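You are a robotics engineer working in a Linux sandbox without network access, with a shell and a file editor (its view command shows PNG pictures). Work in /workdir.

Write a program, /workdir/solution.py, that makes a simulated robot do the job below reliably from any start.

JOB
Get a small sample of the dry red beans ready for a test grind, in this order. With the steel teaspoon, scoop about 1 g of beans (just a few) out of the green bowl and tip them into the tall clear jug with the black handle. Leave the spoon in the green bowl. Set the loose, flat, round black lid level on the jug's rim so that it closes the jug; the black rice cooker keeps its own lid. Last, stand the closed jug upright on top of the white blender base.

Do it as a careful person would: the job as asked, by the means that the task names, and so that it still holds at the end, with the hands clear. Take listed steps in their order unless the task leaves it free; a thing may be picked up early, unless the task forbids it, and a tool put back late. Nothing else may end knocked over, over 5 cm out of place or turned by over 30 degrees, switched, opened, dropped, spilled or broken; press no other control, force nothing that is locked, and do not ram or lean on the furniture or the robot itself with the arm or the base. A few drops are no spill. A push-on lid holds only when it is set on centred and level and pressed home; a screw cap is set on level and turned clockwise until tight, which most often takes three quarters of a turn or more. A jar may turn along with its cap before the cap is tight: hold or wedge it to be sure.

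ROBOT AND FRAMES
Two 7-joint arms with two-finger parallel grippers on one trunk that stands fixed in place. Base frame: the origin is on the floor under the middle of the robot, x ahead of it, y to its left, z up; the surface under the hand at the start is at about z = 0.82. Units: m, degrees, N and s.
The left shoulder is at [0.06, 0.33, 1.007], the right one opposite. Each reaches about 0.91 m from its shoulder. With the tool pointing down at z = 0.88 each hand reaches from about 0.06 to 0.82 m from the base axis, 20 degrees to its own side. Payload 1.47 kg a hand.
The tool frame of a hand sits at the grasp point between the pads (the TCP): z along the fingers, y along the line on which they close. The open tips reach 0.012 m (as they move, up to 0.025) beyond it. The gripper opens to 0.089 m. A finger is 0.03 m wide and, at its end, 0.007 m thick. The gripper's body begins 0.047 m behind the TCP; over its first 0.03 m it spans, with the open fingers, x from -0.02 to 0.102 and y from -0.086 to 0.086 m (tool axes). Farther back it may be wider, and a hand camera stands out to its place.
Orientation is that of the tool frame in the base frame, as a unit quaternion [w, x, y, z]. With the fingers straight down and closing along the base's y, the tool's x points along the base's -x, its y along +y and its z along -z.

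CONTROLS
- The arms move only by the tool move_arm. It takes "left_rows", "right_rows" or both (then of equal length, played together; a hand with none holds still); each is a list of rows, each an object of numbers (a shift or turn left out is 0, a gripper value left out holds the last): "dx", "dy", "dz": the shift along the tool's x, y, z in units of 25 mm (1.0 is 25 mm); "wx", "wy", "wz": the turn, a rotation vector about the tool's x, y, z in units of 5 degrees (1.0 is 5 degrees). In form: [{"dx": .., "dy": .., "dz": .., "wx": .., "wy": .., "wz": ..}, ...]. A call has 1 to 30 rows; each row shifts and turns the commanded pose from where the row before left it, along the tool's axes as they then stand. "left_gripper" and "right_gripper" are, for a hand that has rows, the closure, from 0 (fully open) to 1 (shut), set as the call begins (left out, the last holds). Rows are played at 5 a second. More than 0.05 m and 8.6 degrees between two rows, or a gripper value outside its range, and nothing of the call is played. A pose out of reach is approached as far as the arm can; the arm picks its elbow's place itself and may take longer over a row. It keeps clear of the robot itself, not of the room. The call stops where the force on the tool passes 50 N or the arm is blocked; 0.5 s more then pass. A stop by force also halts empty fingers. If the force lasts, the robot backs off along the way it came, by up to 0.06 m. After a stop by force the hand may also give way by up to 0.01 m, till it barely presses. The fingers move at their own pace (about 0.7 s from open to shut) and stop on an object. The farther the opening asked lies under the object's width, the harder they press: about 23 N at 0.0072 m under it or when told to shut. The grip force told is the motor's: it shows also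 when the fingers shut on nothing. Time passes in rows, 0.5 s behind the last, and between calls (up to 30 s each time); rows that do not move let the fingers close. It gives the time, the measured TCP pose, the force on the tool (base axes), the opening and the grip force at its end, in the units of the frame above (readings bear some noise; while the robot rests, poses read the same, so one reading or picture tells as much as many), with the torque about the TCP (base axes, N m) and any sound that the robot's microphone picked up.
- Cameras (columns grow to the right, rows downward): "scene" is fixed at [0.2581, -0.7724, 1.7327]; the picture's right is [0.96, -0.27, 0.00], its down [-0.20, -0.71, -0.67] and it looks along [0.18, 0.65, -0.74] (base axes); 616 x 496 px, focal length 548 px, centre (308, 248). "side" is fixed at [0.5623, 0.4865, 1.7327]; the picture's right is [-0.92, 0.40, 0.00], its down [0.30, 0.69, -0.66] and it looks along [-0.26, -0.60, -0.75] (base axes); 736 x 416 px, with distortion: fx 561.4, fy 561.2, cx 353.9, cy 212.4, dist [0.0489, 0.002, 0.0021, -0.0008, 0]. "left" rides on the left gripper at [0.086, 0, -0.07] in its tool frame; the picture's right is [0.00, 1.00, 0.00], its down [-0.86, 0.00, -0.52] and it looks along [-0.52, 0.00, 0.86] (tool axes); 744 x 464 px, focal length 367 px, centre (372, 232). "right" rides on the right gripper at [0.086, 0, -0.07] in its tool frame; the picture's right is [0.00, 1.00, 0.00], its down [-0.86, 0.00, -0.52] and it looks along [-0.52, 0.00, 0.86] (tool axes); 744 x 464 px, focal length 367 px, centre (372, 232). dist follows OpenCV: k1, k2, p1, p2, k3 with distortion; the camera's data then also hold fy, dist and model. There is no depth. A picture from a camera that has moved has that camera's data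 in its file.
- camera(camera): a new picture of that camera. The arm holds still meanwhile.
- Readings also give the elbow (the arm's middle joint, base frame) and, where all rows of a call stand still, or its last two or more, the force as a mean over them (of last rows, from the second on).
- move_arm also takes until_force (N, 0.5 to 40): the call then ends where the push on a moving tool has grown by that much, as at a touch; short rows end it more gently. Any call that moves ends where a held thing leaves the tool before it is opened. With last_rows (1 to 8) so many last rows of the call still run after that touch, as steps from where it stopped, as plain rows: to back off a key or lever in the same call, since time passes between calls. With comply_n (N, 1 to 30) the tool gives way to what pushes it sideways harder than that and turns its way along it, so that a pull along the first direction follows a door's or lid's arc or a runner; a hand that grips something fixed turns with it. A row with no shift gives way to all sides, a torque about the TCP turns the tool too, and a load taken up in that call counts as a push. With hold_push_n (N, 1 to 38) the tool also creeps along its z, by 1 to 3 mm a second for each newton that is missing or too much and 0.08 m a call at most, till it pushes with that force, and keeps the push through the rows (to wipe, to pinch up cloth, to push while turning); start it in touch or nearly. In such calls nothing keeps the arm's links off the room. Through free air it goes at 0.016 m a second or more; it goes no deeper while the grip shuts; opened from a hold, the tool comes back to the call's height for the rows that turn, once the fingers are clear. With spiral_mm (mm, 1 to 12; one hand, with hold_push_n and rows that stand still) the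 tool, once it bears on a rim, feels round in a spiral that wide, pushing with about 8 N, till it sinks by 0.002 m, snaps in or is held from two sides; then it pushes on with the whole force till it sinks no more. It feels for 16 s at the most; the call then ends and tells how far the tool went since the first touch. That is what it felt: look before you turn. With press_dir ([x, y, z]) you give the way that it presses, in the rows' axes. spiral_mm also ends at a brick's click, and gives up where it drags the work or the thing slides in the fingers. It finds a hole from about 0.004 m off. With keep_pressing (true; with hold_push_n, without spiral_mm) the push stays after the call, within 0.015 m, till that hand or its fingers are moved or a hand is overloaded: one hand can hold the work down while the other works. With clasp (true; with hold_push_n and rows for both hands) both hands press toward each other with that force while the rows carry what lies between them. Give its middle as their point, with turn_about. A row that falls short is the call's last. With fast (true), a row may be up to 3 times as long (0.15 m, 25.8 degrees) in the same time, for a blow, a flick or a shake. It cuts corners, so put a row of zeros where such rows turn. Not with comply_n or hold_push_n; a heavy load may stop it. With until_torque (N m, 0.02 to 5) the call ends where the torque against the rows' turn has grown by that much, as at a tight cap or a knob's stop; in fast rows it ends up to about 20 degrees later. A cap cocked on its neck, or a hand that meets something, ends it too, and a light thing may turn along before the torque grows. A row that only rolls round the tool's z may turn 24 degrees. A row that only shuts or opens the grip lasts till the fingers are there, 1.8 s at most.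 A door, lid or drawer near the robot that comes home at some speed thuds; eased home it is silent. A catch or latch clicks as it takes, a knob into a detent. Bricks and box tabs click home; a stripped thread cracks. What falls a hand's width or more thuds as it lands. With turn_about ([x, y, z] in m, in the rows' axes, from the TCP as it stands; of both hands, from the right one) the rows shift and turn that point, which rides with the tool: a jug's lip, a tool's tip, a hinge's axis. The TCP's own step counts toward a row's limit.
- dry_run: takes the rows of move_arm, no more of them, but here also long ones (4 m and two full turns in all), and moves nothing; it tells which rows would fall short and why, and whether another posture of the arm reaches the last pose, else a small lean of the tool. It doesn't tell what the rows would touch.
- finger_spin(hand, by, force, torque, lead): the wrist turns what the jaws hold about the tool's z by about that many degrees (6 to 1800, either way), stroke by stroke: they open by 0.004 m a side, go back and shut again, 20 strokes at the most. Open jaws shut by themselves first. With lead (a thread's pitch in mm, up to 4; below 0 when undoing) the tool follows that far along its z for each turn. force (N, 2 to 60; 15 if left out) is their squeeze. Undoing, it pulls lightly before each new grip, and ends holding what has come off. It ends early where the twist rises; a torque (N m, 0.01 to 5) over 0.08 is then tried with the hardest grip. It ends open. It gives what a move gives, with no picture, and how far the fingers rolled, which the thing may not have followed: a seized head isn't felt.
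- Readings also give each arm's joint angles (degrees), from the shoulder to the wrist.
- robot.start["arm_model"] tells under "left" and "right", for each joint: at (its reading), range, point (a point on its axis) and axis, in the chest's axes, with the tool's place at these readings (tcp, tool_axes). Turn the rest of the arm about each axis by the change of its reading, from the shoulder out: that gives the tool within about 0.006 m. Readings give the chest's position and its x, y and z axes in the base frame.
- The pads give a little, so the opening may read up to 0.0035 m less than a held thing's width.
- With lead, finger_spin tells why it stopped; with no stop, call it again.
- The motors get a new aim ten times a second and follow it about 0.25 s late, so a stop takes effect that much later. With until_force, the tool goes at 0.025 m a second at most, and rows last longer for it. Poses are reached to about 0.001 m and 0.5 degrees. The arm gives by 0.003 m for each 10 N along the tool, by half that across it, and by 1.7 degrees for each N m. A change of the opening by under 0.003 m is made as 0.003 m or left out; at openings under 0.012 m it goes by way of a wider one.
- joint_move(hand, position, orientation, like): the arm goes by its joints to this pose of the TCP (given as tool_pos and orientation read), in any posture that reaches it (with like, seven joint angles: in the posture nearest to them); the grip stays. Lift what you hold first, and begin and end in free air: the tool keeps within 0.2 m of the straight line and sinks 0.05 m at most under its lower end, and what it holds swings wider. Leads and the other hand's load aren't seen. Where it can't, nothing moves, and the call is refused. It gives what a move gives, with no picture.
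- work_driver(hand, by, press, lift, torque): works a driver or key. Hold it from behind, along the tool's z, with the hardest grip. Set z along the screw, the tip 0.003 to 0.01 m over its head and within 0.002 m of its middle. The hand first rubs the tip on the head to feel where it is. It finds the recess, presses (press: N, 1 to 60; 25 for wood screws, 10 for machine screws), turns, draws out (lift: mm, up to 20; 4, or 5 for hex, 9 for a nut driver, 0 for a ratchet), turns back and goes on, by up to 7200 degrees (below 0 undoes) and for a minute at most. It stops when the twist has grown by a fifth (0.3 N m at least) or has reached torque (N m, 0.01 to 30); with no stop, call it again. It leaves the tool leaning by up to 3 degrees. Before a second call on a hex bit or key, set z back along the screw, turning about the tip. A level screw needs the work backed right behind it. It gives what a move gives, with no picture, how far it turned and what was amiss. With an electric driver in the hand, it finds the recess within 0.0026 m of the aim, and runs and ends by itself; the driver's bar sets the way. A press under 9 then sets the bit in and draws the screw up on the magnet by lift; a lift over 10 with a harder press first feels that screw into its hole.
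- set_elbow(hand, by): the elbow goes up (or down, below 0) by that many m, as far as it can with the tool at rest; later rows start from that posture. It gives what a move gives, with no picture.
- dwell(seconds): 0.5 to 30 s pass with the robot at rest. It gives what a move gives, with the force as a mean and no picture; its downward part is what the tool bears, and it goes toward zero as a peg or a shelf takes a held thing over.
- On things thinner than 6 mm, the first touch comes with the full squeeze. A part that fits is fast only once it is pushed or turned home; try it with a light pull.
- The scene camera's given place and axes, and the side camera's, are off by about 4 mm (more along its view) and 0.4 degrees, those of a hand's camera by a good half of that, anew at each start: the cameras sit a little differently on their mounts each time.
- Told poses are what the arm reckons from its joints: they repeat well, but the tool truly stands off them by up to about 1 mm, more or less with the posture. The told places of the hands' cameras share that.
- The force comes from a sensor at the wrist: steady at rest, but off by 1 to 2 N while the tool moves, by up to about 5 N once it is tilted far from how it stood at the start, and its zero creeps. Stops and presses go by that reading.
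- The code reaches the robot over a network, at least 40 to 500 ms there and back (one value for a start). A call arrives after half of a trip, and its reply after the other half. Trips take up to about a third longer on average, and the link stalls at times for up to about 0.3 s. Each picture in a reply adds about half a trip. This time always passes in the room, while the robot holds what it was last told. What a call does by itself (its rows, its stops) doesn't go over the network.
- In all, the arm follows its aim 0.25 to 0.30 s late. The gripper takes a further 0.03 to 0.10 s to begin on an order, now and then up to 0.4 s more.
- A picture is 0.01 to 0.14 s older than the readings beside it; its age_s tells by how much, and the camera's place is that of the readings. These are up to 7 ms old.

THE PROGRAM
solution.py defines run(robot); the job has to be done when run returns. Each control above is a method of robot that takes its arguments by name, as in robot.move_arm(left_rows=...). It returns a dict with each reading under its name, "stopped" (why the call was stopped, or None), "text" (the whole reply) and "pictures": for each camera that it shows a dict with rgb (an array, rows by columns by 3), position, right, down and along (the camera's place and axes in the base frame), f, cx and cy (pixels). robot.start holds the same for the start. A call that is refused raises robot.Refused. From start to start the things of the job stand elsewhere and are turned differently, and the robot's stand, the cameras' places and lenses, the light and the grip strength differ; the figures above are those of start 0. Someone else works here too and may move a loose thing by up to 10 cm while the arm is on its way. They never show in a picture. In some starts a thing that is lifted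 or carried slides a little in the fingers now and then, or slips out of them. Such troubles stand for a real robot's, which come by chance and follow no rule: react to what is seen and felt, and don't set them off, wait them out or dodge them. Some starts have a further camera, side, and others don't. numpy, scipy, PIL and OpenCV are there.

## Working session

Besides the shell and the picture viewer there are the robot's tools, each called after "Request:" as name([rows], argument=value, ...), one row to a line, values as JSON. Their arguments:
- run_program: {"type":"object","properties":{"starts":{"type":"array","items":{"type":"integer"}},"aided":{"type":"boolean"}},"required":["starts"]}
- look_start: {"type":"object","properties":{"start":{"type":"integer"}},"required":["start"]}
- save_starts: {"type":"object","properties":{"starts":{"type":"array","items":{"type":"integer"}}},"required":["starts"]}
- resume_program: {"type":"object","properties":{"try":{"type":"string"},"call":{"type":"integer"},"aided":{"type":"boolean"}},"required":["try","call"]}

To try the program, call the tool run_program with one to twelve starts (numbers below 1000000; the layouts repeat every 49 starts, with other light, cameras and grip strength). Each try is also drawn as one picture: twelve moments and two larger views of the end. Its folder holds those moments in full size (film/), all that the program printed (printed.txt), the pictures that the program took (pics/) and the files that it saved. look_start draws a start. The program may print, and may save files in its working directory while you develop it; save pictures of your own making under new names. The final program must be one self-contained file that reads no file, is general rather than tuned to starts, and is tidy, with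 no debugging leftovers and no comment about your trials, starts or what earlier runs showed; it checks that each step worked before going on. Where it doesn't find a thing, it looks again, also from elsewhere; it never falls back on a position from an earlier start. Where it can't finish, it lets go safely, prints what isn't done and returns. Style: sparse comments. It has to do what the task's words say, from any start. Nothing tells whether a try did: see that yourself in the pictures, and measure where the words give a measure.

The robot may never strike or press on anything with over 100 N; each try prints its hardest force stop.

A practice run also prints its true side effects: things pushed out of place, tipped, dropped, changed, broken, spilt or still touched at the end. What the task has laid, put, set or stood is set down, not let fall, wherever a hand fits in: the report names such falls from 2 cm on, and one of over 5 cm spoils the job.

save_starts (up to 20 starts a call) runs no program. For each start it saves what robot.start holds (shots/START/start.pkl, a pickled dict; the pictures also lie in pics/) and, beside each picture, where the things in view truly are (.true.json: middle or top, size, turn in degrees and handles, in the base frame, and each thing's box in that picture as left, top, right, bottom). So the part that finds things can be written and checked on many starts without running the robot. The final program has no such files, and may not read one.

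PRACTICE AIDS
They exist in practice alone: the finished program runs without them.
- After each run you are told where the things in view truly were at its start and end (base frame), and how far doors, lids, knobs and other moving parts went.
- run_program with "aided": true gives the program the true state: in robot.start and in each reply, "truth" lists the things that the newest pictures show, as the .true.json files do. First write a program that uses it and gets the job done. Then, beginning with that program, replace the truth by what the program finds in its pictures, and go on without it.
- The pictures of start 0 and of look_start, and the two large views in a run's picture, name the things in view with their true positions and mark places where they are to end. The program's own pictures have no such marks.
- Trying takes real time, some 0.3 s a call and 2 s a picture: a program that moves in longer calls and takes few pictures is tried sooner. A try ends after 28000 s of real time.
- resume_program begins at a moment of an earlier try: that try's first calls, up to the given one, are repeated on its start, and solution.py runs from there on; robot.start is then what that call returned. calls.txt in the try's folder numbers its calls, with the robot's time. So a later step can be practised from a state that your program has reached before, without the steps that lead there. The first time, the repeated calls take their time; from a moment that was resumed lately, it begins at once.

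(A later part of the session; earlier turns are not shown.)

```bash
cd /workdir; sed -n 1,290p src/i_job.py
```

```text
# ---------------------------------------------------------------- the job

class Job(Hands):

    WANTED = 4  # beans of about 0.27 g
    SCOOPING_SLIP, LAYING_SLIP = (0.012, 19, 22), (0.025, 32, 30)

    def __init__(self, robot):
        super().__init__(robot)
        self.beans, self.beans_done = 0, False
        self.strokes, self.keen = [], 0.0

    # ------------------------------------------------------------ beans

    def fetch_beans(self):
        while self.beans < self.WANTED - (len(self.strokes) >= 12 and not self.keep_level):
            if len(self.strokes) >= 40:
                raise Trouble("the spoon does not take up the right number of beans")
            if not self.keep_level:
                self.have_spoon()
                self.take_stroke()
            count = self.count_beans() if tilt(self.held_pose()) < 35 else np.inf
            if count > self.WANTED - self.beans + (len(self.strokes) >= 12):
                self.keen = max(self.keen - 0.3, 0.0)
                self.tip_back()
            elif count:
                self.deliver(count)
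            else:
                self.keen, self.keep_level = min(self.keen + 0.4, 1.0), False
                self.withdraw(self.holder)
            self.progress()
        if self.held and not beans_show_in_jug(self.peer_into_jug(), self.where("jug")[0]):
            self.beans //= 2  # some may lie hidden under the cone
            raise Trouble("no beans show in the jug")
        self.beans_done = True

    def spoon_leg(self, hand, in_hand, touch, poses):
        return [(self.planner(hand, touch, 0.007, ("spoon", in_hand), True), gripping(in_hand, poses))]

    def stroke_leg(self, hand, in_hand, yaw):
        bowl = self.where("bowl")[0]
        return self.spoon_leg(hand, in_hand, ("bowl", "table"), into_bowl(bowl, yaw) + scoop(bowl, yaw, self.keen))

    def delivery_legs(self, hand, in_hand, start, tip):
        way = tipping(self.where("jug")[0], JUG_H, *tip)
        lifted = raised(start, max(way[0][0][2] - start[0][2], 0.001))
        return self.spoon_leg(hand, in_hand, (), [start, lifted, way[0]]) + self.spoon_leg(hand, in_hand, ("jug",), way)

    def plan_stroke(self, hand, in_hand):
        """The heading and legs of a stroke, if may be through beans that the last ones left alone, from which the jug can be reached."""
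        bowl, jug = self.where("bowl")[0], self.where("jug")[0]
        now = bearing((self.pose(hand)[1] @ in_hand[1])[:, 0]) if self.strokes else 0.0
        worn = lambda yaw: sum(0.3 * 0.6 ** k for k, old in enumerate(self.strokes[::-1]) if yaw == old)
        stroke = functools.cache(lambda yaw: self.rate(hand, self.stroke_leg(hand, in_hand, yaw)))
        tipped = functools.cache(lambda tip: self.rate(hand, self.spoon_leg(hand, in_hand, ("jug",), tipping(jug, JUG_H, *tip))))
        legs = lambda yaw, tip: self.stroke_leg(hand, in_hand, yaw) + self.delivery_legs(hand, in_hand, scoop(bowl, yaw)[-1], tip)
        options = [(worn(yaw) + abs(wrap(yaw - now)) / 600 + abs(wrap(tip[0] - yaw)) / 700, (yaw, tip))
                   for yaw in YAWS for tip in TIPPINGS if abs(wrap(tip[0] - yaw)) <= 120]
        rate = lambda yaw, tip: -1 if stroke(yaw) <= 0 or tipped(tip) < 0.2 else self.rate(hand, legs(yaw, tip))
        yaw, tip = self.choose(options, rate, "scoop and tip the beans")
        return yaw, legs(yaw, tip)

    def pinch_legs(self, hand, spoon, *how):
        return [(self.planner(hand, ("table", "spoon"), JAWS["spoon"], (), True), spoon_descent(spoon, *how))]

    def snag(self, spoon, *how):
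        """How deep the spoon would brush other things on its way up."""
        way = np.array([p for p, _ in subdivide(spoon_descent(spoon, *how), 0.01, 90)])
        balls = moved_balls(spoon, LOADS["spoon"])
        return max(0.0, -post_gap(balls[:, :3] + (way - way[-1])[:, None], balls[:, 3], self.counter.posts_but("spoon")).min())

    def spoon_sits_well(self):
        limits = self.LAYING_SLIP if self.beans_done else self.SCOOPING_SLIP
        return bool(self.pinched) and self.unseen < 5 and (np.abs(self.slip - (0, 4, 0)) < limits).all()

    def have_spoon(self):
        """See to it that a hand holds the spoon in a grip that is fit for scooping."""
        @functools.cache
        def can_scoop(hand):
            try:
                return bool(self.plan_stroke(hand, compose(inverse(spoon_descent(self.where("spoon"), 25, 0)[-1]), self.where("spoon"))))
            except Blocked:
                return False

        def rate(least, hand, *how):
            score = self.rate(hand, self.pinch_legs(hand, self.where("spoon"), *how))
            return score if score > least and not self.snag(self.where("spoon"), *how) and can_scoop(hand) else -1

        if self.held and self.spoon_sits_well():
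            return
        if self.held:
            self.lay_spoon_aside()
        hands = HANDS if self.where("bowl")[0][1] > -0.2 else HANDS[::-1]
        if not any(map(can_scoop, hands)):
            raise Blocked("no clear way to scoop and tip the beans")
        options = [(abs(lean - 25) / 60 + abs(slant - 15) / 300 + 0.05 * hands.index(hand), (hand, lean, slant))
                   for hand in HANDS for lean, slant in ((25, 15), (25, 0), (30, 30), (35, 35), (18, 0), (12, 0))]
        plan = lambda least: self.choose(options, functools.partial(rate, least), "take the spoon for scooping", least)
        try:
            how = plan(0.4)
        except Blocked:
            self.shift_spoon([hand for hand in hands if can_scoop(hand)])
            how = plan(0.0)
        self.pinch_spoon(*how)
        self.see_held()
        if not self.spoon_sits_well():
            raise Trouble("the spoon sits askew in the fingers")

    def shift_spoon(self, takers):
        """Take a hemmed-in spoon in any way, and lay it where it can be taken properly."""
        spoon = self.where("spoon")
        slopes = ((15, 0), (0, 0), (25, 25), (35, 35), (25, 55), (-15, -15), (-30, -35), (-25, -55))
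        ways = [(lean, slant, along, around) for lean, slant in slopes for along in (0.0, -0.025, -0.045) for around in (0, 180)]
        options = [(abs(abs(lean) - 15) / 200 + abs(slant) / 400 + 0.05 * bool(around) - 4 * along + 40 * self.snag(spoon, lean, slant, along, around),
                    (hand, lean, slant, along, around)) for hand in HANDS for lean, slant, along, around in ways]
        self.pinch_spoon(*self.choose(options, lambda hand, *how: self.rate(hand, self.pinch_legs(hand, spoon, *how)), "reach the spoon"))
        self.pinched = None
        self.lay_spoon_aside(takers)

    def lay_spoon_aside(self, takers=HANDS):
        self.put_aside(suits=lambda pose: max(self.rate(hand, self.pinch_legs(hand, pose, 25, 15)) for hand in takers))

    def pinch_spoon(self, hand, *how):
        way = lambda: spoon_descent(self.where("spoon"), *how)[:-1]
        self.park(other(hand))
        self.withdraw(hand)
        self.grip(hand, JAWS["spoon"])
        self.travel(hand, self.pinch_legs(hand, self.where("spoon"), *how))
        self.close_in(hand, "spoon", way, ("table", "spoon"))
        self.centre_over_spoon(hand, way)
        self.level_spoon(hand, *how)
        self.centre_over_spoon(hand, way)
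        if not self.touch(hand, -0.022 * UP, 3):
            raise Trouble("the fingers did not meet the counter")
        back = way()[::-1]
        self.take_hold(hand, "spoon")
        self.pinched = self.in_hand = squared(self.in_hand)
        self.slip, self.unseen = np.zeros(3), 0
        self.go(hand, back[0], step=0.004)
        self.go(hand, *back[1:], step=0.025)
        self.check_hold()

    def centre_over_spoon(self, hand, way):
        for _ in range(3):
            picture = self.picture(hand)
            pose, found, _ = self.counter.refit("spoon", self.where("spoon"), picture, (0.005, 0.002, 0.001, 0.0005))
            if not found:
                self.counter.missing.add("spoon")
                raise Trouble("the spoon is not between the fingers")
            self.counter.poses["spoon"] = pose
            shift, (p, r) = way()[-1][0] - picture.tool[0], self.pose(hand)
            SAY('   centring', np.round(1000 * r.T @ shift, 2), round(found, 2))  #DEV
            if abs(shift @ r[:, 1]) < 0.0008 and np.linalg.norm(shift) < 0.002:
                return
            self.go(hand, (p + shift, way()[-1][1]))

    def level_spoon(self, hand, lean, _slant, _along=0, around=0):
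        """A spoon may lie rolled on its round bowl. Where there is room, a light press on both its edges levels it."""
        here = self.pose(hand)
        for lean in (lean, 0, -35 if around else 35):
            rim = spoon_descent(self.where("spoon"), lean, 0, 0.045 + 0.014 * np.sign(lean) * np.cos(np.radians(around)), around)[-1]
            way = [here, raised(here, 0.008), raised(rim, 0.022), raised(rim, 0.008)]
            if self.rate_from_here(hand, [(self.planner(hand, ("table", "spoon")), way)]) > 0.3:
                self.creep(hand, *way[1:3])
                self.touch(hand, -0.017 * UP, 2.5)
                self.go(hand, way[2], step=0.004)
                return self.go(hand, way[1], way[0], step=0.015)
        SAY('   no room to level')  #DEV

    def dip_into_bowl(self, way, legs):
        """Bring the spoon's tip to just over the beans, and see there once more how it sits."""
        hand, touch = self.holder, ("bowl", "table")
        self.travel(hand, legs)
        self.close_in(hand, "bowl", lambda: way()[:3], touch)
        self.see_held(self.check_way(hand, lambda: way()[2:], touch, "bowl", self.where("bowl")))
        self.go(hand, way()[3], step=0.02)
        self.see_held()
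        if not self.spoon_sits_well():
            self.go(hand, way()[2], way()[1], step=0.02)
            raise Trouble("the spoon has slid in the fingers")

    def take_stroke(self):
        hand = self.holder
        self.park(other(hand))
        self.withdraw(hand)
        yaw, legs = self.plan_stroke(hand, self.in_hand)
        way = lambda: self.stroke_leg(hand, self.in_hand, yaw)[0][1]
        self.dip_into_bowl(way, legs)
        self.strokes.append(yaw)
        self.keep_level = True
        self.go(hand, *way()[3:-2], step=0.005, degrees=2.5)
        self.go(hand, *way()[-2:], step=0.01, degrees=3)

    def count_beans(self):
        """Count what lies in the spoon, and again once it lies still."""
        counts = []
        while len(counts) < 2 or (counts[-1] != counts[-2] and len(counts) < 5):
            self.feel(self.holder)
            self.check_hold()
            MARK(self, 'count')  #DEV
            picture = self.picture(self.holder)
            self.see_held(picture)
            counts.append(beans_in_spoon(picture, compose(picture.tool, self.in_hand)))
        SAY('   COUNT', counts, 'in jug', self.beans)  #DEV
        return counts[-1]

    def tip_back(self):
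        hand, now, bowl = self.holder, self.held_pose(), self.where("bowl")
        way = lambda height, tip: tipping(bowl[0], height, *tip)
        over = lambda *how: [now, spoon_over(bowl[0], now[0][2] - TABLE + 0.015, bearing(now[1][:, 0]), -8)] + way(*how)
        options = [(abs(wrap(tip[0] - bearing(now[1][:, 0]))) / 500 + 3 * (height - 0.04), (height, tip))
                   for tip in TIPPINGS + [(yaw, 58, 0) for yaw in YAWS] for height in (0.04, BOWL_H, 0.1, 0.14)]
        rate = lambda *how: self.rate_from_here(hand, self.spoon_leg(hand, self.in_hand, ("bowl",), over(*how)))
        how = self.choose(options, rate, "tip the beans back")
        self.bring(over(*how)[1:3], step=0.015, degrees=4)
        self.check_way(hand, list, (), "bowl", bowl)
        self.bring(way(*how)[1:3], step=0.015, degrees=6)
        self.feel(hand)
        self.bring(way(*how)[3:])
        self.keep_level = False
        self.withdraw(hand)

    def plan_delivery(self):
        hand, now = self.holder, self.held_pose()
        options = [(abs(wrap(tip[0] - bearing(now[1][:, 0]))) / 500, (tip,)) for tip in TIPPINGS]
        tip, = self.choose(options, lambda tip: self.rate_from_here(hand, self.delivery_legs(hand, self.in_hand, now, tip)), "tip the beans into the jug")
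        return tip, self.delivery_legs(hand, self.in_hand, now, tip)[0][1]

    def deliver(self, count):
        hand = self.holder
        self.park(other(hand))
        self.go(hand, self.plan_delivery()[1][1], step=0.015)
        MARK(self, 'lifted')  #DEV
        self.see_held(self.look(hand))
        was = self.where("jug")
        tip, way = self.plan_delivery()
        self.go(hand, *way[1:], step=0.012, degrees=3)
        self.counter.sighted.clear()
        again = self.count_beans()
        self.check_way(hand, list, (), "jug", was)
        self.confirm("jug")
        if again > max(count, self.WANTED - self.beans):
            return self.tip_back()
        poses = tipping(self.where("jug")[0], JUG_H, *tip)
        self.bring(poses[:2], step=0.01, degrees=5)
        self.beans += again
        self.bring(poses[2:3], step=0.01, degrees=5)
        self.feel(hand)
        self.bring(poses[3:])
        left = self.count_beans()
        self.beans -= min(left, again)
        self.keep_level = left > 0

    def peer_into_jug(self):
        """A picture from straight over the jug, with the spoon swung out of the line of sight."""
        hand, yaw = self.holder, bearing(self.held_pose()[1][:, 0])

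        def legs(more, roll):
            r = attitude(yaw + more, 0, roll) @ self.in_hand[1].T
            return [(self.planner(hand), [(at(self.where("jug")[0], 0.375) - r @ CAMERA_AT, r)])]

        options = [(abs(more) / 300, (more, roll)) for more in (0, -45, 45, -90, 90, 180) for roll in (-20, 20)]
        self.travel(hand, legs(*self.choose(options, lambda *how: self.rate(hand, legs(*how)), "look into the jug")))
        MARK(self, 'injug')  #DEV
        return self.check_way(hand, list, (), "jug", self.where("jug"))

    def leave_spoon(self):
        if self.held or "spoon" in self.counter.poses:
            self.have_spoon()
            self.lay_spoon_in_bowl()

    def lay_spoon_in_bowl(self):
        hand = self.holder
        way = lambda yaw: gripping(self.in_hand, into_bowl(self.where("bowl")[0], yaw) + laying(self.where("bowl")[0], yaw))
        legs = lambda yaw: [(self.planner(hand, ("bowl", "table"), 0.024), way(yaw) + [raised(backed(way(yaw)[-1], 0.05), 0.1)])]
        handle_end = lambda yaw: at(self.where("bowl")[0] - 0.085 * heading(yaw), 0.07)
        now = bearing(self.held_pose()[1][:, 0])
        options = [(abs(wrap(yaw - now)) / 600 + 2 * max(0.1 - self.counter.room_at(handle_end(yaw), "bowl"), 0), (yaw,)) for yaw in YAWS]
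        self.park(other(hand))
        yaw, = self.choose(options, lambda yaw: self.rate(hand, legs(yaw)), "lay the spoon in the bowl")
        self.dip_into_bowl(lambda: way(yaw), legs(yaw))
        self.go(hand, *way(yaw)[3:], step=0.005, degrees=2.5)
        self.release()
        self.counter.extra["spoon handle"] = [[*handle_end(yaw)[:2], 0.015, TABLE + 0.05, TABLE + 0.09]]
        self.withdraw(hand)
        self.check_spoon_in_bowl(hand, yaw)

    def check_spoon_in_bowl(self, hand, yaw):
        for look in (lambda: self.look(hand), lambda: self.look_at(self.where("bowl")[0])):
            MARK(self, 'laid')  #DEV
```

```bash
cd /workdir; sed -n 290,501p src/i_job.py
```

```text
            MARK(self, 'laid')  #DEV
            picture = look()
            resting = spoon_at(self.where("bowl")[0], yaw, 0.03, 0.006, 31)
            _, found, in_sight = fit(spoon_handle_edges, resting, [picture], (0.005, 0.005, 0.001, 0, 0.02, 0.1), (0.008, 0.004, 0.002, 0.001))
            SAY('   rests', round(found, 2), round(in_sight, 2))  #DEV
            if found * in_sight > 0.7:
                return
        self.counter.discover("spoon", [picture])
        if "spoon" in self.counter.poses:
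            raise Trouble("the spoon lies beside the bowl")
        print("The spoon was let go in the bowl, but does not show clearly there.")

    # ------------------------------------------------------------ lid

    def lid_legs(self, hand, lift, *how):
        down = lid_descent(lift[0], *how)
        load = "lid", compose(inverse(down[-1]), lift[0])
        return [(self.planner(hand, ("lid",), JAWS["lid"], ahead=True), down + gripping(load[1], lift[1:3])),
                (self.planner(hand, ("lid", "table"), 2 * KNOB_R, load, True), gripping(load[1], lift[2:]))]

    def seating_leg(self, hand, in_hand, yaw):
        """Down onto the jug's rim and off again, with the tool's x toward yaw."""
        r = attitude(yaw - bearing(in_hand[1][0]))
        down = gripping(in_hand, [(at(self.where("jug")[0], height), r) for height in (JUG_H + 0.04, JUG_H + 0.008, LID_SEAT)])
        return [(self.planner(hand, ("lid", "jug"), JAWS["lid"], ("lid", in_hand), True), down + [backed(down[-1], 0.05)])]

    def take_lid(self):
        lid, lift = self.where("lid"), self.lifting("lid", JUG_H + 0.04)
        seats = functools.cache(lambda hand, lean, yaw: self.rate(hand, self.seating_leg(hand, compose(inverse(lid_descent(lid, 0, lean)[-1]), lid), yaw)))
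        takes = functools.cache(lambda hand, *how: self.rate(hand, self.lid_legs(hand, lift, *how)))
        options = [(0.1 * (hand == "left") + (lean / 50) ** 2 + abs(turned) / 600 + abs(yaw - 180) / 1000, (hand, yaw, lean, turned))
                   for hand in HANDS for yaw in range(0, 360, 45) for lean in (0, -15, 15, -30, 30) for turned in range(-135, 181, 45)]
        rate = lambda hand, yaw, lean, turned: takes(hand, yaw, lean) > 0 and min(takes(hand, yaw, lean), seats(hand, lean, (yaw + turned) % 360))
        hand, *how, _ = self.choose(options, rate, "take the lid")
        self.park(other(hand), self.where("jug")[0] + 0.12 * UP)
        self.withdraw(hand)
        self.grip(hand, JAWS["lid"])
        self.travel(hand, self.lid_legs(hand, lift, *how))
        self.close_in(hand, "lid", lambda: lid_descent(self.where("lid"), *how), ("lid",))
        lift = self.lifting("lid", JUG_H + 0.04)
        picture = self.take_hold(hand, "lid")
        lift = gripping(self.in_hand, lift)
        self.see_held(picture)
        self.go(hand, *lift[1:3], step=0.005)
        self.go(hand, lift[3], step=0.025)

    def close_jug(self):
        if "jug" in self.counter.poses:
            if not self.held:
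                self.take_lid()
            self.seat_lid()
        self.confirm("closed jug")

    def seat_lid(self):
        hand, counter = self.holder, self.counter
        self.park(other(hand), self.where("jug")[0] + 0.12 * UP)
        self.see_held(self.look(hand))
        now, was = bearing(self.pose(hand)[1][:, 0]), self.where("jug")
        options = [(abs(wrap(yaw - now)) / 500, (yaw,)) for yaw in range(0, 360, 15)]
        yaw, = self.choose(options, lambda yaw: self.rate(hand, self.seating_leg(hand, self.in_hand, yaw)), "put the lid on the jug")
        way = lambda: self.seating_leg(hand, self.in_hand, yaw)[0][1]
        self.travel(hand, self.seating_leg(hand, self.in_hand, yaw))
        if counter.doubt["jug"] > 0.008:
            self.look_at(self.where("jug")[0] + 0.1 * UP)
        self.see_held(self.check_way(hand, way, ("jug",), "jug", was))
        self.creep(hand, way()[0], way()[1])
        self.lower(5)
        self.see_held()
        lid = self.held_pose()
        SAY('   seat', np.round(1000 * (lid[0] - at(self.where('jug')[0], LID_SEAT)), 1), round(tilt(lid), 1))  #DEV
        if abs(lid[0][2] - TABLE - LID_SEAT) > 0.005:
            counter.doubt["jug"] = 0.02
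            self.go(hand, raised(self.pose(hand), 0.05), step=0.01)
            raise Trouble("the lid does not sink into the jug's mouth")
        self.release()
        jug = counter.forget("jug")
        counter.expect("closed jug", jug[0], bearing(jug[1][:, 0]), 0.01)
        self.look(hand)

    # ------------------------------------------------------------ jug

    CARRIES = [(abs(turned) / 600 + 2 * (height - BASE_H - 0.04), (height, turned))
               for height in (BASE_H + 0.04, 0.28) for turned in (0, -35, 35, -70, 70, -110, 110)]

    def on_base(self, within):
        return bool(np.linalg.norm(self.where("closed jug")[0] - at(self.where("base")[0], BASE_H)) < within)

    def take_jug(self, name, carries, what):
        """Lift the jug by its handle, in a grip that allows one of the carries to the base, if any are given."""
        lift, seat = self.lifting(name, 0.04), at(self.where("base")[0], BASE_H)

        def legs(hand, side, swing, dip, *carry):
            down = jug_descent(lift[0], side, swing, dip)
            load = name, compose(inverse(down[-1]), lift[0])
            jug = self.counter.poses.pop(name)
            up = [(self.planner(hand, (), JAWS[name], ahead=True), down[1:] + gripping(load[1], lift[1:]))]
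            up += self.carrying_legs(hand, load, lift[-1], seat, *carry) if carry else []
            self.counter.poses[name] = jug
            return [(self.planner(hand, (), JAWS[name], ahead=True), down[:2])] + up

        takes = functools.cache(lambda hand, *how: self.rate(hand, legs(hand, *how)))
        options = [(dip / 70 + swing / 80 + penalty, (hand, side, swing, dip, *carry)) for hand in HANDS
                   for side in (-1, 1) for swing, dip in JUG_GRIPS for penalty, carry in carries or [(0, ())]]
        hand, *how = self.choose(options, lambda *how: takes(*how[:4]) > 0 and takes(*how), what)
        self.park(other(hand), lift[0][0] + 0.12 * UP)
        self.withdraw(hand)
        self.grip(hand, JAWS[name])
        self.travel(hand, legs(hand, *how))
        self.close_in(hand, name, lambda: jug_descent(self.where(name), *how[:3]), (name,))
        lift = self.lifting(name, 0.04)
        self.empty_force = self.pose(hand)[1].T @ self.feel(hand)
        self.take_hold(hand, name)
        self.keep_level = True
        self.bring(lift[1:], step=0.004)
        self.see_held()

    def mount_jug(self):
        if self.held or not self.on_base(0.012):
            if not self.held:
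                self.take_jug("closed jug", self.CARRIES, "put the jug on the base")
            self.stand_jug()
        self.confirm("closed jug")
        if not self.on_base(0.012):
            raise Trouble("the jug stands off the middle of the base")

    def stand_jug(self):
        hand, seat = self.holder, lambda: at(self.where("base")[0], BASE_H)
        self.park(other(hand), seat() + 0.06 * UP)
        self.look(hand)
        jug, was = self.held_pose(), self.where("base")
        rate = lambda *how: self.rate_from_here(hand, self.carrying_legs(hand, (self.held, self.in_hand), jug, seat(), *how))
        height, turned = self.choose(self.CARRIES, rate, "carry the jug to the base")
        way = lambda: carrying(jug, seat(), height, turned)
        self.bring(way()[1:2], step=0.015, degrees=3)
        self.see_held(self.check_way(hand, lambda: gripping(self.in_hand, way()[1:]), (), "base", was))
        self.bring(way()[1:2], step=0.015, degrees=3)
        self.bring(way()[2:], step=0.015, degrees=3)
        with contextlib.suppress(Blocked):
            self.counter.doubt["base"] = max(self.counter.doubt["base"], 0.006)  # jug and base are best judged in one picture
            self.look_at(seat() + 0.1 * UP, (0.36, 0.44, 0.52))
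        self.set_down(seat(), bearing(way()[-1][1][:, 0]))
        self.park(hand)
        self.counter.sighted.clear()
        self.look(hand)

    def move_jug(self):
        """Stand the jug where it is easier to work at and round."""
        name, = self.counter.poses.keys() & set(JUGS)
        old, spoon = self.where(name), self.counter.poses.get("spoon")

        def drawback(pose):
            crowding = max(0.12 - post_gap(spoon[0][None], np.zeros(1), posts_of(name, pose)), 0) if spoon else 0
            under_cupboard = max(pose[0][0] - self.counter.wall + CUPBOARD_DEPTH + 0.1, 0)
            change = np.linalg.norm(pose[0] - old[0]) + angle_between(pose[1], old[1]) / 1000
            return 6 * crowding + 4 * under_cupboard + abs(wrap(bearing(pose[1][:, 0]) - 180)) / 400 + 5 * max(0.08 - change, 0)

        self.take_jug(name, None, "move the jug")
        self.put_aside(drawback)

    def clear_away(self):
        for hand in HANDS:
            self.park(hand)

    # ------------------------------------------------------------ setbacks

    def recover(self, blocked=False):
        """Get back to a state from which the step can be taken up again."""
        if self.held:
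            self.feel(self.holder)
        if self.held and not self.holding():
            self.lose_hold()
        for hand in HANDS:
            self.withdraw(hand)
        self.find_missing()
        if not self.held:
            return blocked and self.move_jug()
        again = blocked or self.setbacks % 3 == 0 or not self.holding_well() or self.held == "jug"
        if self.held == "spoon" and self.keep_level and (again or self.setbacks >= 2):
            self.tip_back()
        if again:
            self.lay_spoon_aside() if self.held == "spoon" else self.put_aside()

    def give_up(self):
        for action in (self.recover, self.put_aside, self.clear_away):
            try:
                if self.held or action != self.put_aside:
                    action()
            except Trouble as trouble:
                print(f"While stopping: {trouble}")


def run(robot):
    job, trouble = Job(robot), None
    steps = [("finding the things", job.survey), ("tipping the beans into the jug", job.fetch_beans),
             ("leaving the spoon in the bowl", job.leave_spoon), ("closing the jug", job.close_jug),
             ("standing the jug on the base", job.mount_jug), ("moving the hands clear", job.clear_away)]
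    while steps:
        try:
            SAY('STEP', steps[0][0], job.setbacks)  #DEV
            if job.setbacks:
                job.recover(isinstance(trouble, Blocked))
            steps[0][1]()
            steps.pop(0)
            job.progress()
        except Trouble as latest:
            SAY('TROUBLE', latest)  #DEV
            job.setbacks, trouble = job.setbacks + 1, latest
            if job.setbacks > 10:
                job.give_up()
                print(f"Stopped: {trouble}. Not done: " + ", ".join(what for what, _ in steps) + ".")
                return
    print(f"Done, with {job.beans} beans in the jug.")
```

```bash
cd /workdir; cat src/e_find.py
```

```text
# ---------------------------------------------------------------- finding things

CELL = 0.0025
GRID = level_grid(np.arange(0.1, 1.05, CELL), np.arange(-0.65, 0.6, CELL), TABLE)


def stencil(inside, around):
    return (inside / inside.sum() - around / max(around.sum(), 1)).astype(np.float32)


def round_stencil(inner, outer, margin):
    span = np.arange(-60, 61) * CELL
    r = np.hypot(span, span[:, None])
    inside = (r >= inner) & (r <= outer)
    return stencil(inside, ~inside & (r >= inner - margin) & (r <= outer + margin))


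def spoon_stencil(yaw):
    along, across, _ = np.moveaxis(level_grid(*[np.arange(-34, 35) * CELL] * 2, 0) @ attitude(yaw), 2, 0)
    x, half, _ = np.array(SPOON_SHAPE).T
    beyond = np.maximum(np.abs(across) - np.interp(along, x, half), np.abs(along) - x[-1])
    return stencil((beyond < 0) / np.interp(along, x, half + 0.004), (beyond > 0.003) & (beyond < 0.01))


def marks(name):
    """What gives a thing away from afar: (class, height, stencil) for each turn that it may have."""
    if name == "spoon":
        return {yaw: [("grey", 0.007, spoon_stencil(yaw))] for yaw in range(0, 360, 8)}
    return {0: {"bowl": [("green", 0.05, round_stencil(0, BOWL_R, 0.02))],
                "lid": [("slate", 0.02, round_stencil(0, LID_R, 0.015))],
                "base": [("white", 0.09, round_stencil(0, 0.075, 0.04)), ("white", 0.012, round_stencil(0, BASE_R, 0.02)),
                         ("black", BASE_H, round_stencil(0, DRIVE[0], 0.015))],
                "jug": [("lines", JUG_H, round_stencil(RIM[0] - 0.002, RIM[0] + 0.002, 0.006)), ("grey", CONE[1], round_stencil(0, 0.04, 0.04))],
                "closed jug": [("slate", LID_SEAT + 0.02, round_stencil(0, LID_R, 0.015))],
                "cooker": [("black", 0.17, round_stencil(0, COOKER_R, 0.03)), ("black", 0.03, round_stencil(0, COOKER_R - 0.01, 0.03))],
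                }.get(name) or [(name, 0.09, round_stencil(0, MUG_R, 0.02)), (name, 0.01, round_stencil(0, MUG_R, 0.02))]}


def likely_places(name, picture, height, near=None, count=4):
    laid, scores, turns = {}, [], marks(name)
    for signs in turns.values():
        for kind, level, _ in signs:
            if (kind, level) not in laid:
                view = np.nan_to_num(picture.read(kind, GRID + (height + level) * UP))
                laid[kind, level] = cv2.morphologyEx(view, cv2.MORPH_TOPHAT, np.ones((15, 15))) if name == "spoon" else view
        scores.append(sum(cv2.filter2D(laid[kind, level], -1, kernel) for kind, level, kernel in signs))
    score, yaws = np.max(scores, 0), np.array(list(turns))[np.argmax(scores, 0)]
    if near is not None:
        score[np.linalg.norm(GRID[..., :2] - near[:2], axis=2) > 0.15] = 0
    for _ in range(count):
        cell = np.unravel_index(score.argmax(), score.shape)
        if score[cell] < 0.15:
            break
        yield GRID[cell] + height * UP, attitude(yaws[cell])
        score[np.linalg.norm(GRID - GRID[cell], axis=2) < 0.025] = 0


def handle_turn(kind, line, p, picture):
    """The turn at which a handle, a line of (radius, height), shows best against what is beside it."""
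    yaws = np.arange(0.0, 360.0, 3.0)
    radius, _, height = resampled([(r, 0, z) for r, z in line], 16)[0].T
    points = p + radius[:, None] * heading(yaws)[:, None] + height[:, None] * UP
    aside = 0.013 * along_curve(points, np.gradient(points, axis=1), picture.eye)[1]
    on, one, other = (picture.read(kind, points + k * aside) for k in (0, 1, -1))
    return attitude(yaws[np.argmax(np.nan_to_num(on - 0.4 * (one + other)).mean(1))])


def posts_of(name, pose):
    (x, y, z), out = pose[0], pose[1][:, 0]
    rings = {"spoon": [(d, 0.012, 0, 0.014) for d in (-0.055, -0.02, 0.02, 0.05)],
             "bowl": [(0, BOWL_R, 0, BOWL_H)],
             "lid": [(0, LID_R, 0, 0.022), (0, KNOB_R, 0, LID_H)],
             "base": [(0, BASE_R, 0, BASE_H), (0, 0.12, 0.05, 0.115)],
             "cooker": [(0, COOKER_R + 0.03, 0, COOKER_H), (0, 0.06, 0, 0.25)],
             "jug": JUG_POSTS,
             "closed jug": JUG_POSTS + [(0, LID_R, JUG_H, JUG_H + 0.01), (0, KNOB_R, JUG_H, LID_SEAT + LID_H)],
             }.get(name, [(0, MUG_R + 0.002, 0, MUG_H), (0.05, 0.011, 0.015, 0.085), (0.068, 0.011, 0.025, 0.08)])
    return [[x + d * out[0], y + d * out[1], radius, z + bottom, z + top] for d, radius, bottom, top in rings]


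class Counter:
    """Where the things stand, how surely that is known, and which of them were not where they were last seen."""

    HANDLES = {"jug": ("black", HANDLE_LINE), "closed jug": ("black", HANDLE_LINE), **{c: (c, MUG_HANDLE) for c in MUGS}}
    ENOUGH = {"base": 0.5, "jug": 0.5, "closed jug": 0.55, "cooker": 0.25}

    def __init__(self):
        self.poses, self.doubt, self.extra = {}, {}, {}
        self.missing, self.sighted = set(), set()
        self.wall = 0.78

    def posts(self):
        return {name: posts_of(name, pose) for name, pose in self.poses.items()} | self.extra

    def posts_but(self, *names):
        return [p for name, posts in self.posts().items() if name not in names for p in posts]

    def room_at(self, point, *leaving_out):
        return float(post_gap(point[None], np.zeros(1), self.posts_but(*leaving_out)))

    def expect(self, name, p, yaw, doubt):
        self.poses[name], self.doubt[name] = (p, attitude(yaw)), doubt

    def forget(self, name):
        self.missing.discard(name)
        return self.poses.pop(name, None)

    def screens(self, name, picture):
        return self.posts_but(name, "spoon"), np.concatenate([np.zeros((0, 4))] + [b for other, b in picture.balls.items() if other != name])

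    def refit(self, name, pose, picture, reaches=(0.012, 0.007, 0.004, 0.002, 0.001)):
        freedom = 0.03, 0.03, 0, 0, 0, 0.3 if name in ("spoon", "jug", "closed jug") else 0
        pose, found, in_sight = fit(EDGES[name], pose, [picture], freedom, reaches, functools.partial(self.screens, name))
        return pose, found * (found >= self.ENOUGH.get(name, 0.65)), in_sight

    def search(self, name, picture, near=None):
        best = None, 0.0, 0.0
        for p, r in likely_places(name, picture, 0.0 if near is None else near[2] - TABLE, near):
            if p[0] < self.wall - 0.66 or (name == "spoon" and p[1] < -0.45):
                continue
            for reaches in ((0.025, 0.015, 0.008), (0.008, 0.004, 0.003, 0.002, 0.001))[name == "spoon":]:
                if name in self.HANDLES:
                    r = handle_turn(*self.HANDLES[name], p, picture)
                (p, r), found, in_sight = self.refit(name, (p, r), picture, reaches)
            if in_sight > (0.6 if name == "spoon" else 0.4) and found * min(in_sight, 0.8) > best[1] * min(best[2], 0.8):
                best = (p, r), found, in_sight
        return best

    def vacated(self, name, picture):
        """Whether bare wood shows where the thing was."""
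        p, r = self.poses[name]
        inset = 0.002 if name == "spoon" else 0.007
        edges = EDGES[name](r.T @ (picture.eye - p))
        inside = p + np.concatenate([points - inset * normals for kind, points, normals in edges if kind != "ridge"]) @ r.T
        wood = picture.read("wood", inside)[~screened(inside, picture.eye, *self.screens(name, picture))]
        return np.nansum(wood) > max(0.45 * np.isfinite(wood).sum(), 0.2 * len(inside))

    def clear_turn(self, name, pose, picture):
        """The jug's axes by its handle alone; None where the handle does not show clearly."""
        for r in (pose[1], handle_turn(*self.HANDLES[name], pose[0], picture)):
            (_, r), found, in_sight = fit(lambda eye: [("black", *handle_edges(eye))], (pose[0], r), [picture], (0, 0, 0, 0, 0, 0.3),
                                          (0.008, 0.004, 0.002), functools.partial(self.screens, name))
            if found > 0.66 and in_sight > 0.5:
                return r
        return None

    def note(self, name, picture, pose, found, in_sight):
        """Keep the better of two sightings that agree. A poor one in a new place only calls for a closer look."""
        doubt = 0.0004 + picture.blur(pose[0]) / np.sqrt(found * in_sight)
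        old, old_doubt = self.poses.get(name, pose), self.doubt.get(name, 1.0)
        if name in JUGS:
            r = self.clear_turn(name, pose, picture)
            pose = pose[0], old[1] if r is None else r
        agree = np.linalg.norm(pose[0] - old[0]) + 0.0005 * angle_between(pose[1], old[1]) < 1.5 * (doubt + old_doubt)
        if not agree and (doubt > 0.008 or found < 0.6):
            SAY('   poor', name, pose[0].round(3), round(found, 2), round(doubt, 4))  #DEV
            return doubt < 0.014 and self.miss(name)
        if not agree or doubt < 1.2 * old_doubt:
            NOTE(name, self.poses.get(name), pose, found, in_sight, doubt)  #DEV
            self.poses[name], self.doubt[name] = pose, doubt
        self.sighted.add(name)
        self.missing.discard(name)

    def miss(self, name):
        if name not in MUGS:
            SAY('   missing', name)  #DEV
            self.missing.add(name)

    def measure_wall(self, pictures):
        """How far ahead the wooden top meets the wall that carries the cupboard."""
        wood = np.max([np.nan_to_num(picture.read("wood", GRID)) for picture in pictures], 0).sum(1) * CELL
        rows = np.flatnonzero(wood > 0.2)
        if len(rows):
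            self.wall = max(self.wall, GRID[rows[-1], 0, 0])

    def discover(self, name, pictures):
        finds = [(picture, *self.search(name, picture)) for picture in pictures]
        best = max(finds, key=lambda f: f[2] ** 2 * min(f[3], 0.8))
        if best[2]:
            self.note(name, *best)

    def update(self, picture):
        for name in [n for n in self.poses if n != "cooker"]:
            pose, found, in_sight = self.refit(name, self.poses[name], picture)
            if found and in_sight > 0.3:
                if name not in MUGS:
                    self.note(name, picture, pose, found, in_sight)
            elif name in self.missing or (in_sight > 0.3 and picture.blur(self.poses[name][0]) < (0.006 if name == "spoon" else 0.02)):
                vacated = self.vacated(name, picture)
                find = self.search(name, picture, self.poses[name][0]) if vacated or in_sight > 0.45 or name in self.missing else (None, 0)
                if find[1]:
                    self.note(name, picture, *find)
                elif vacated:
                    self.miss(name)
```

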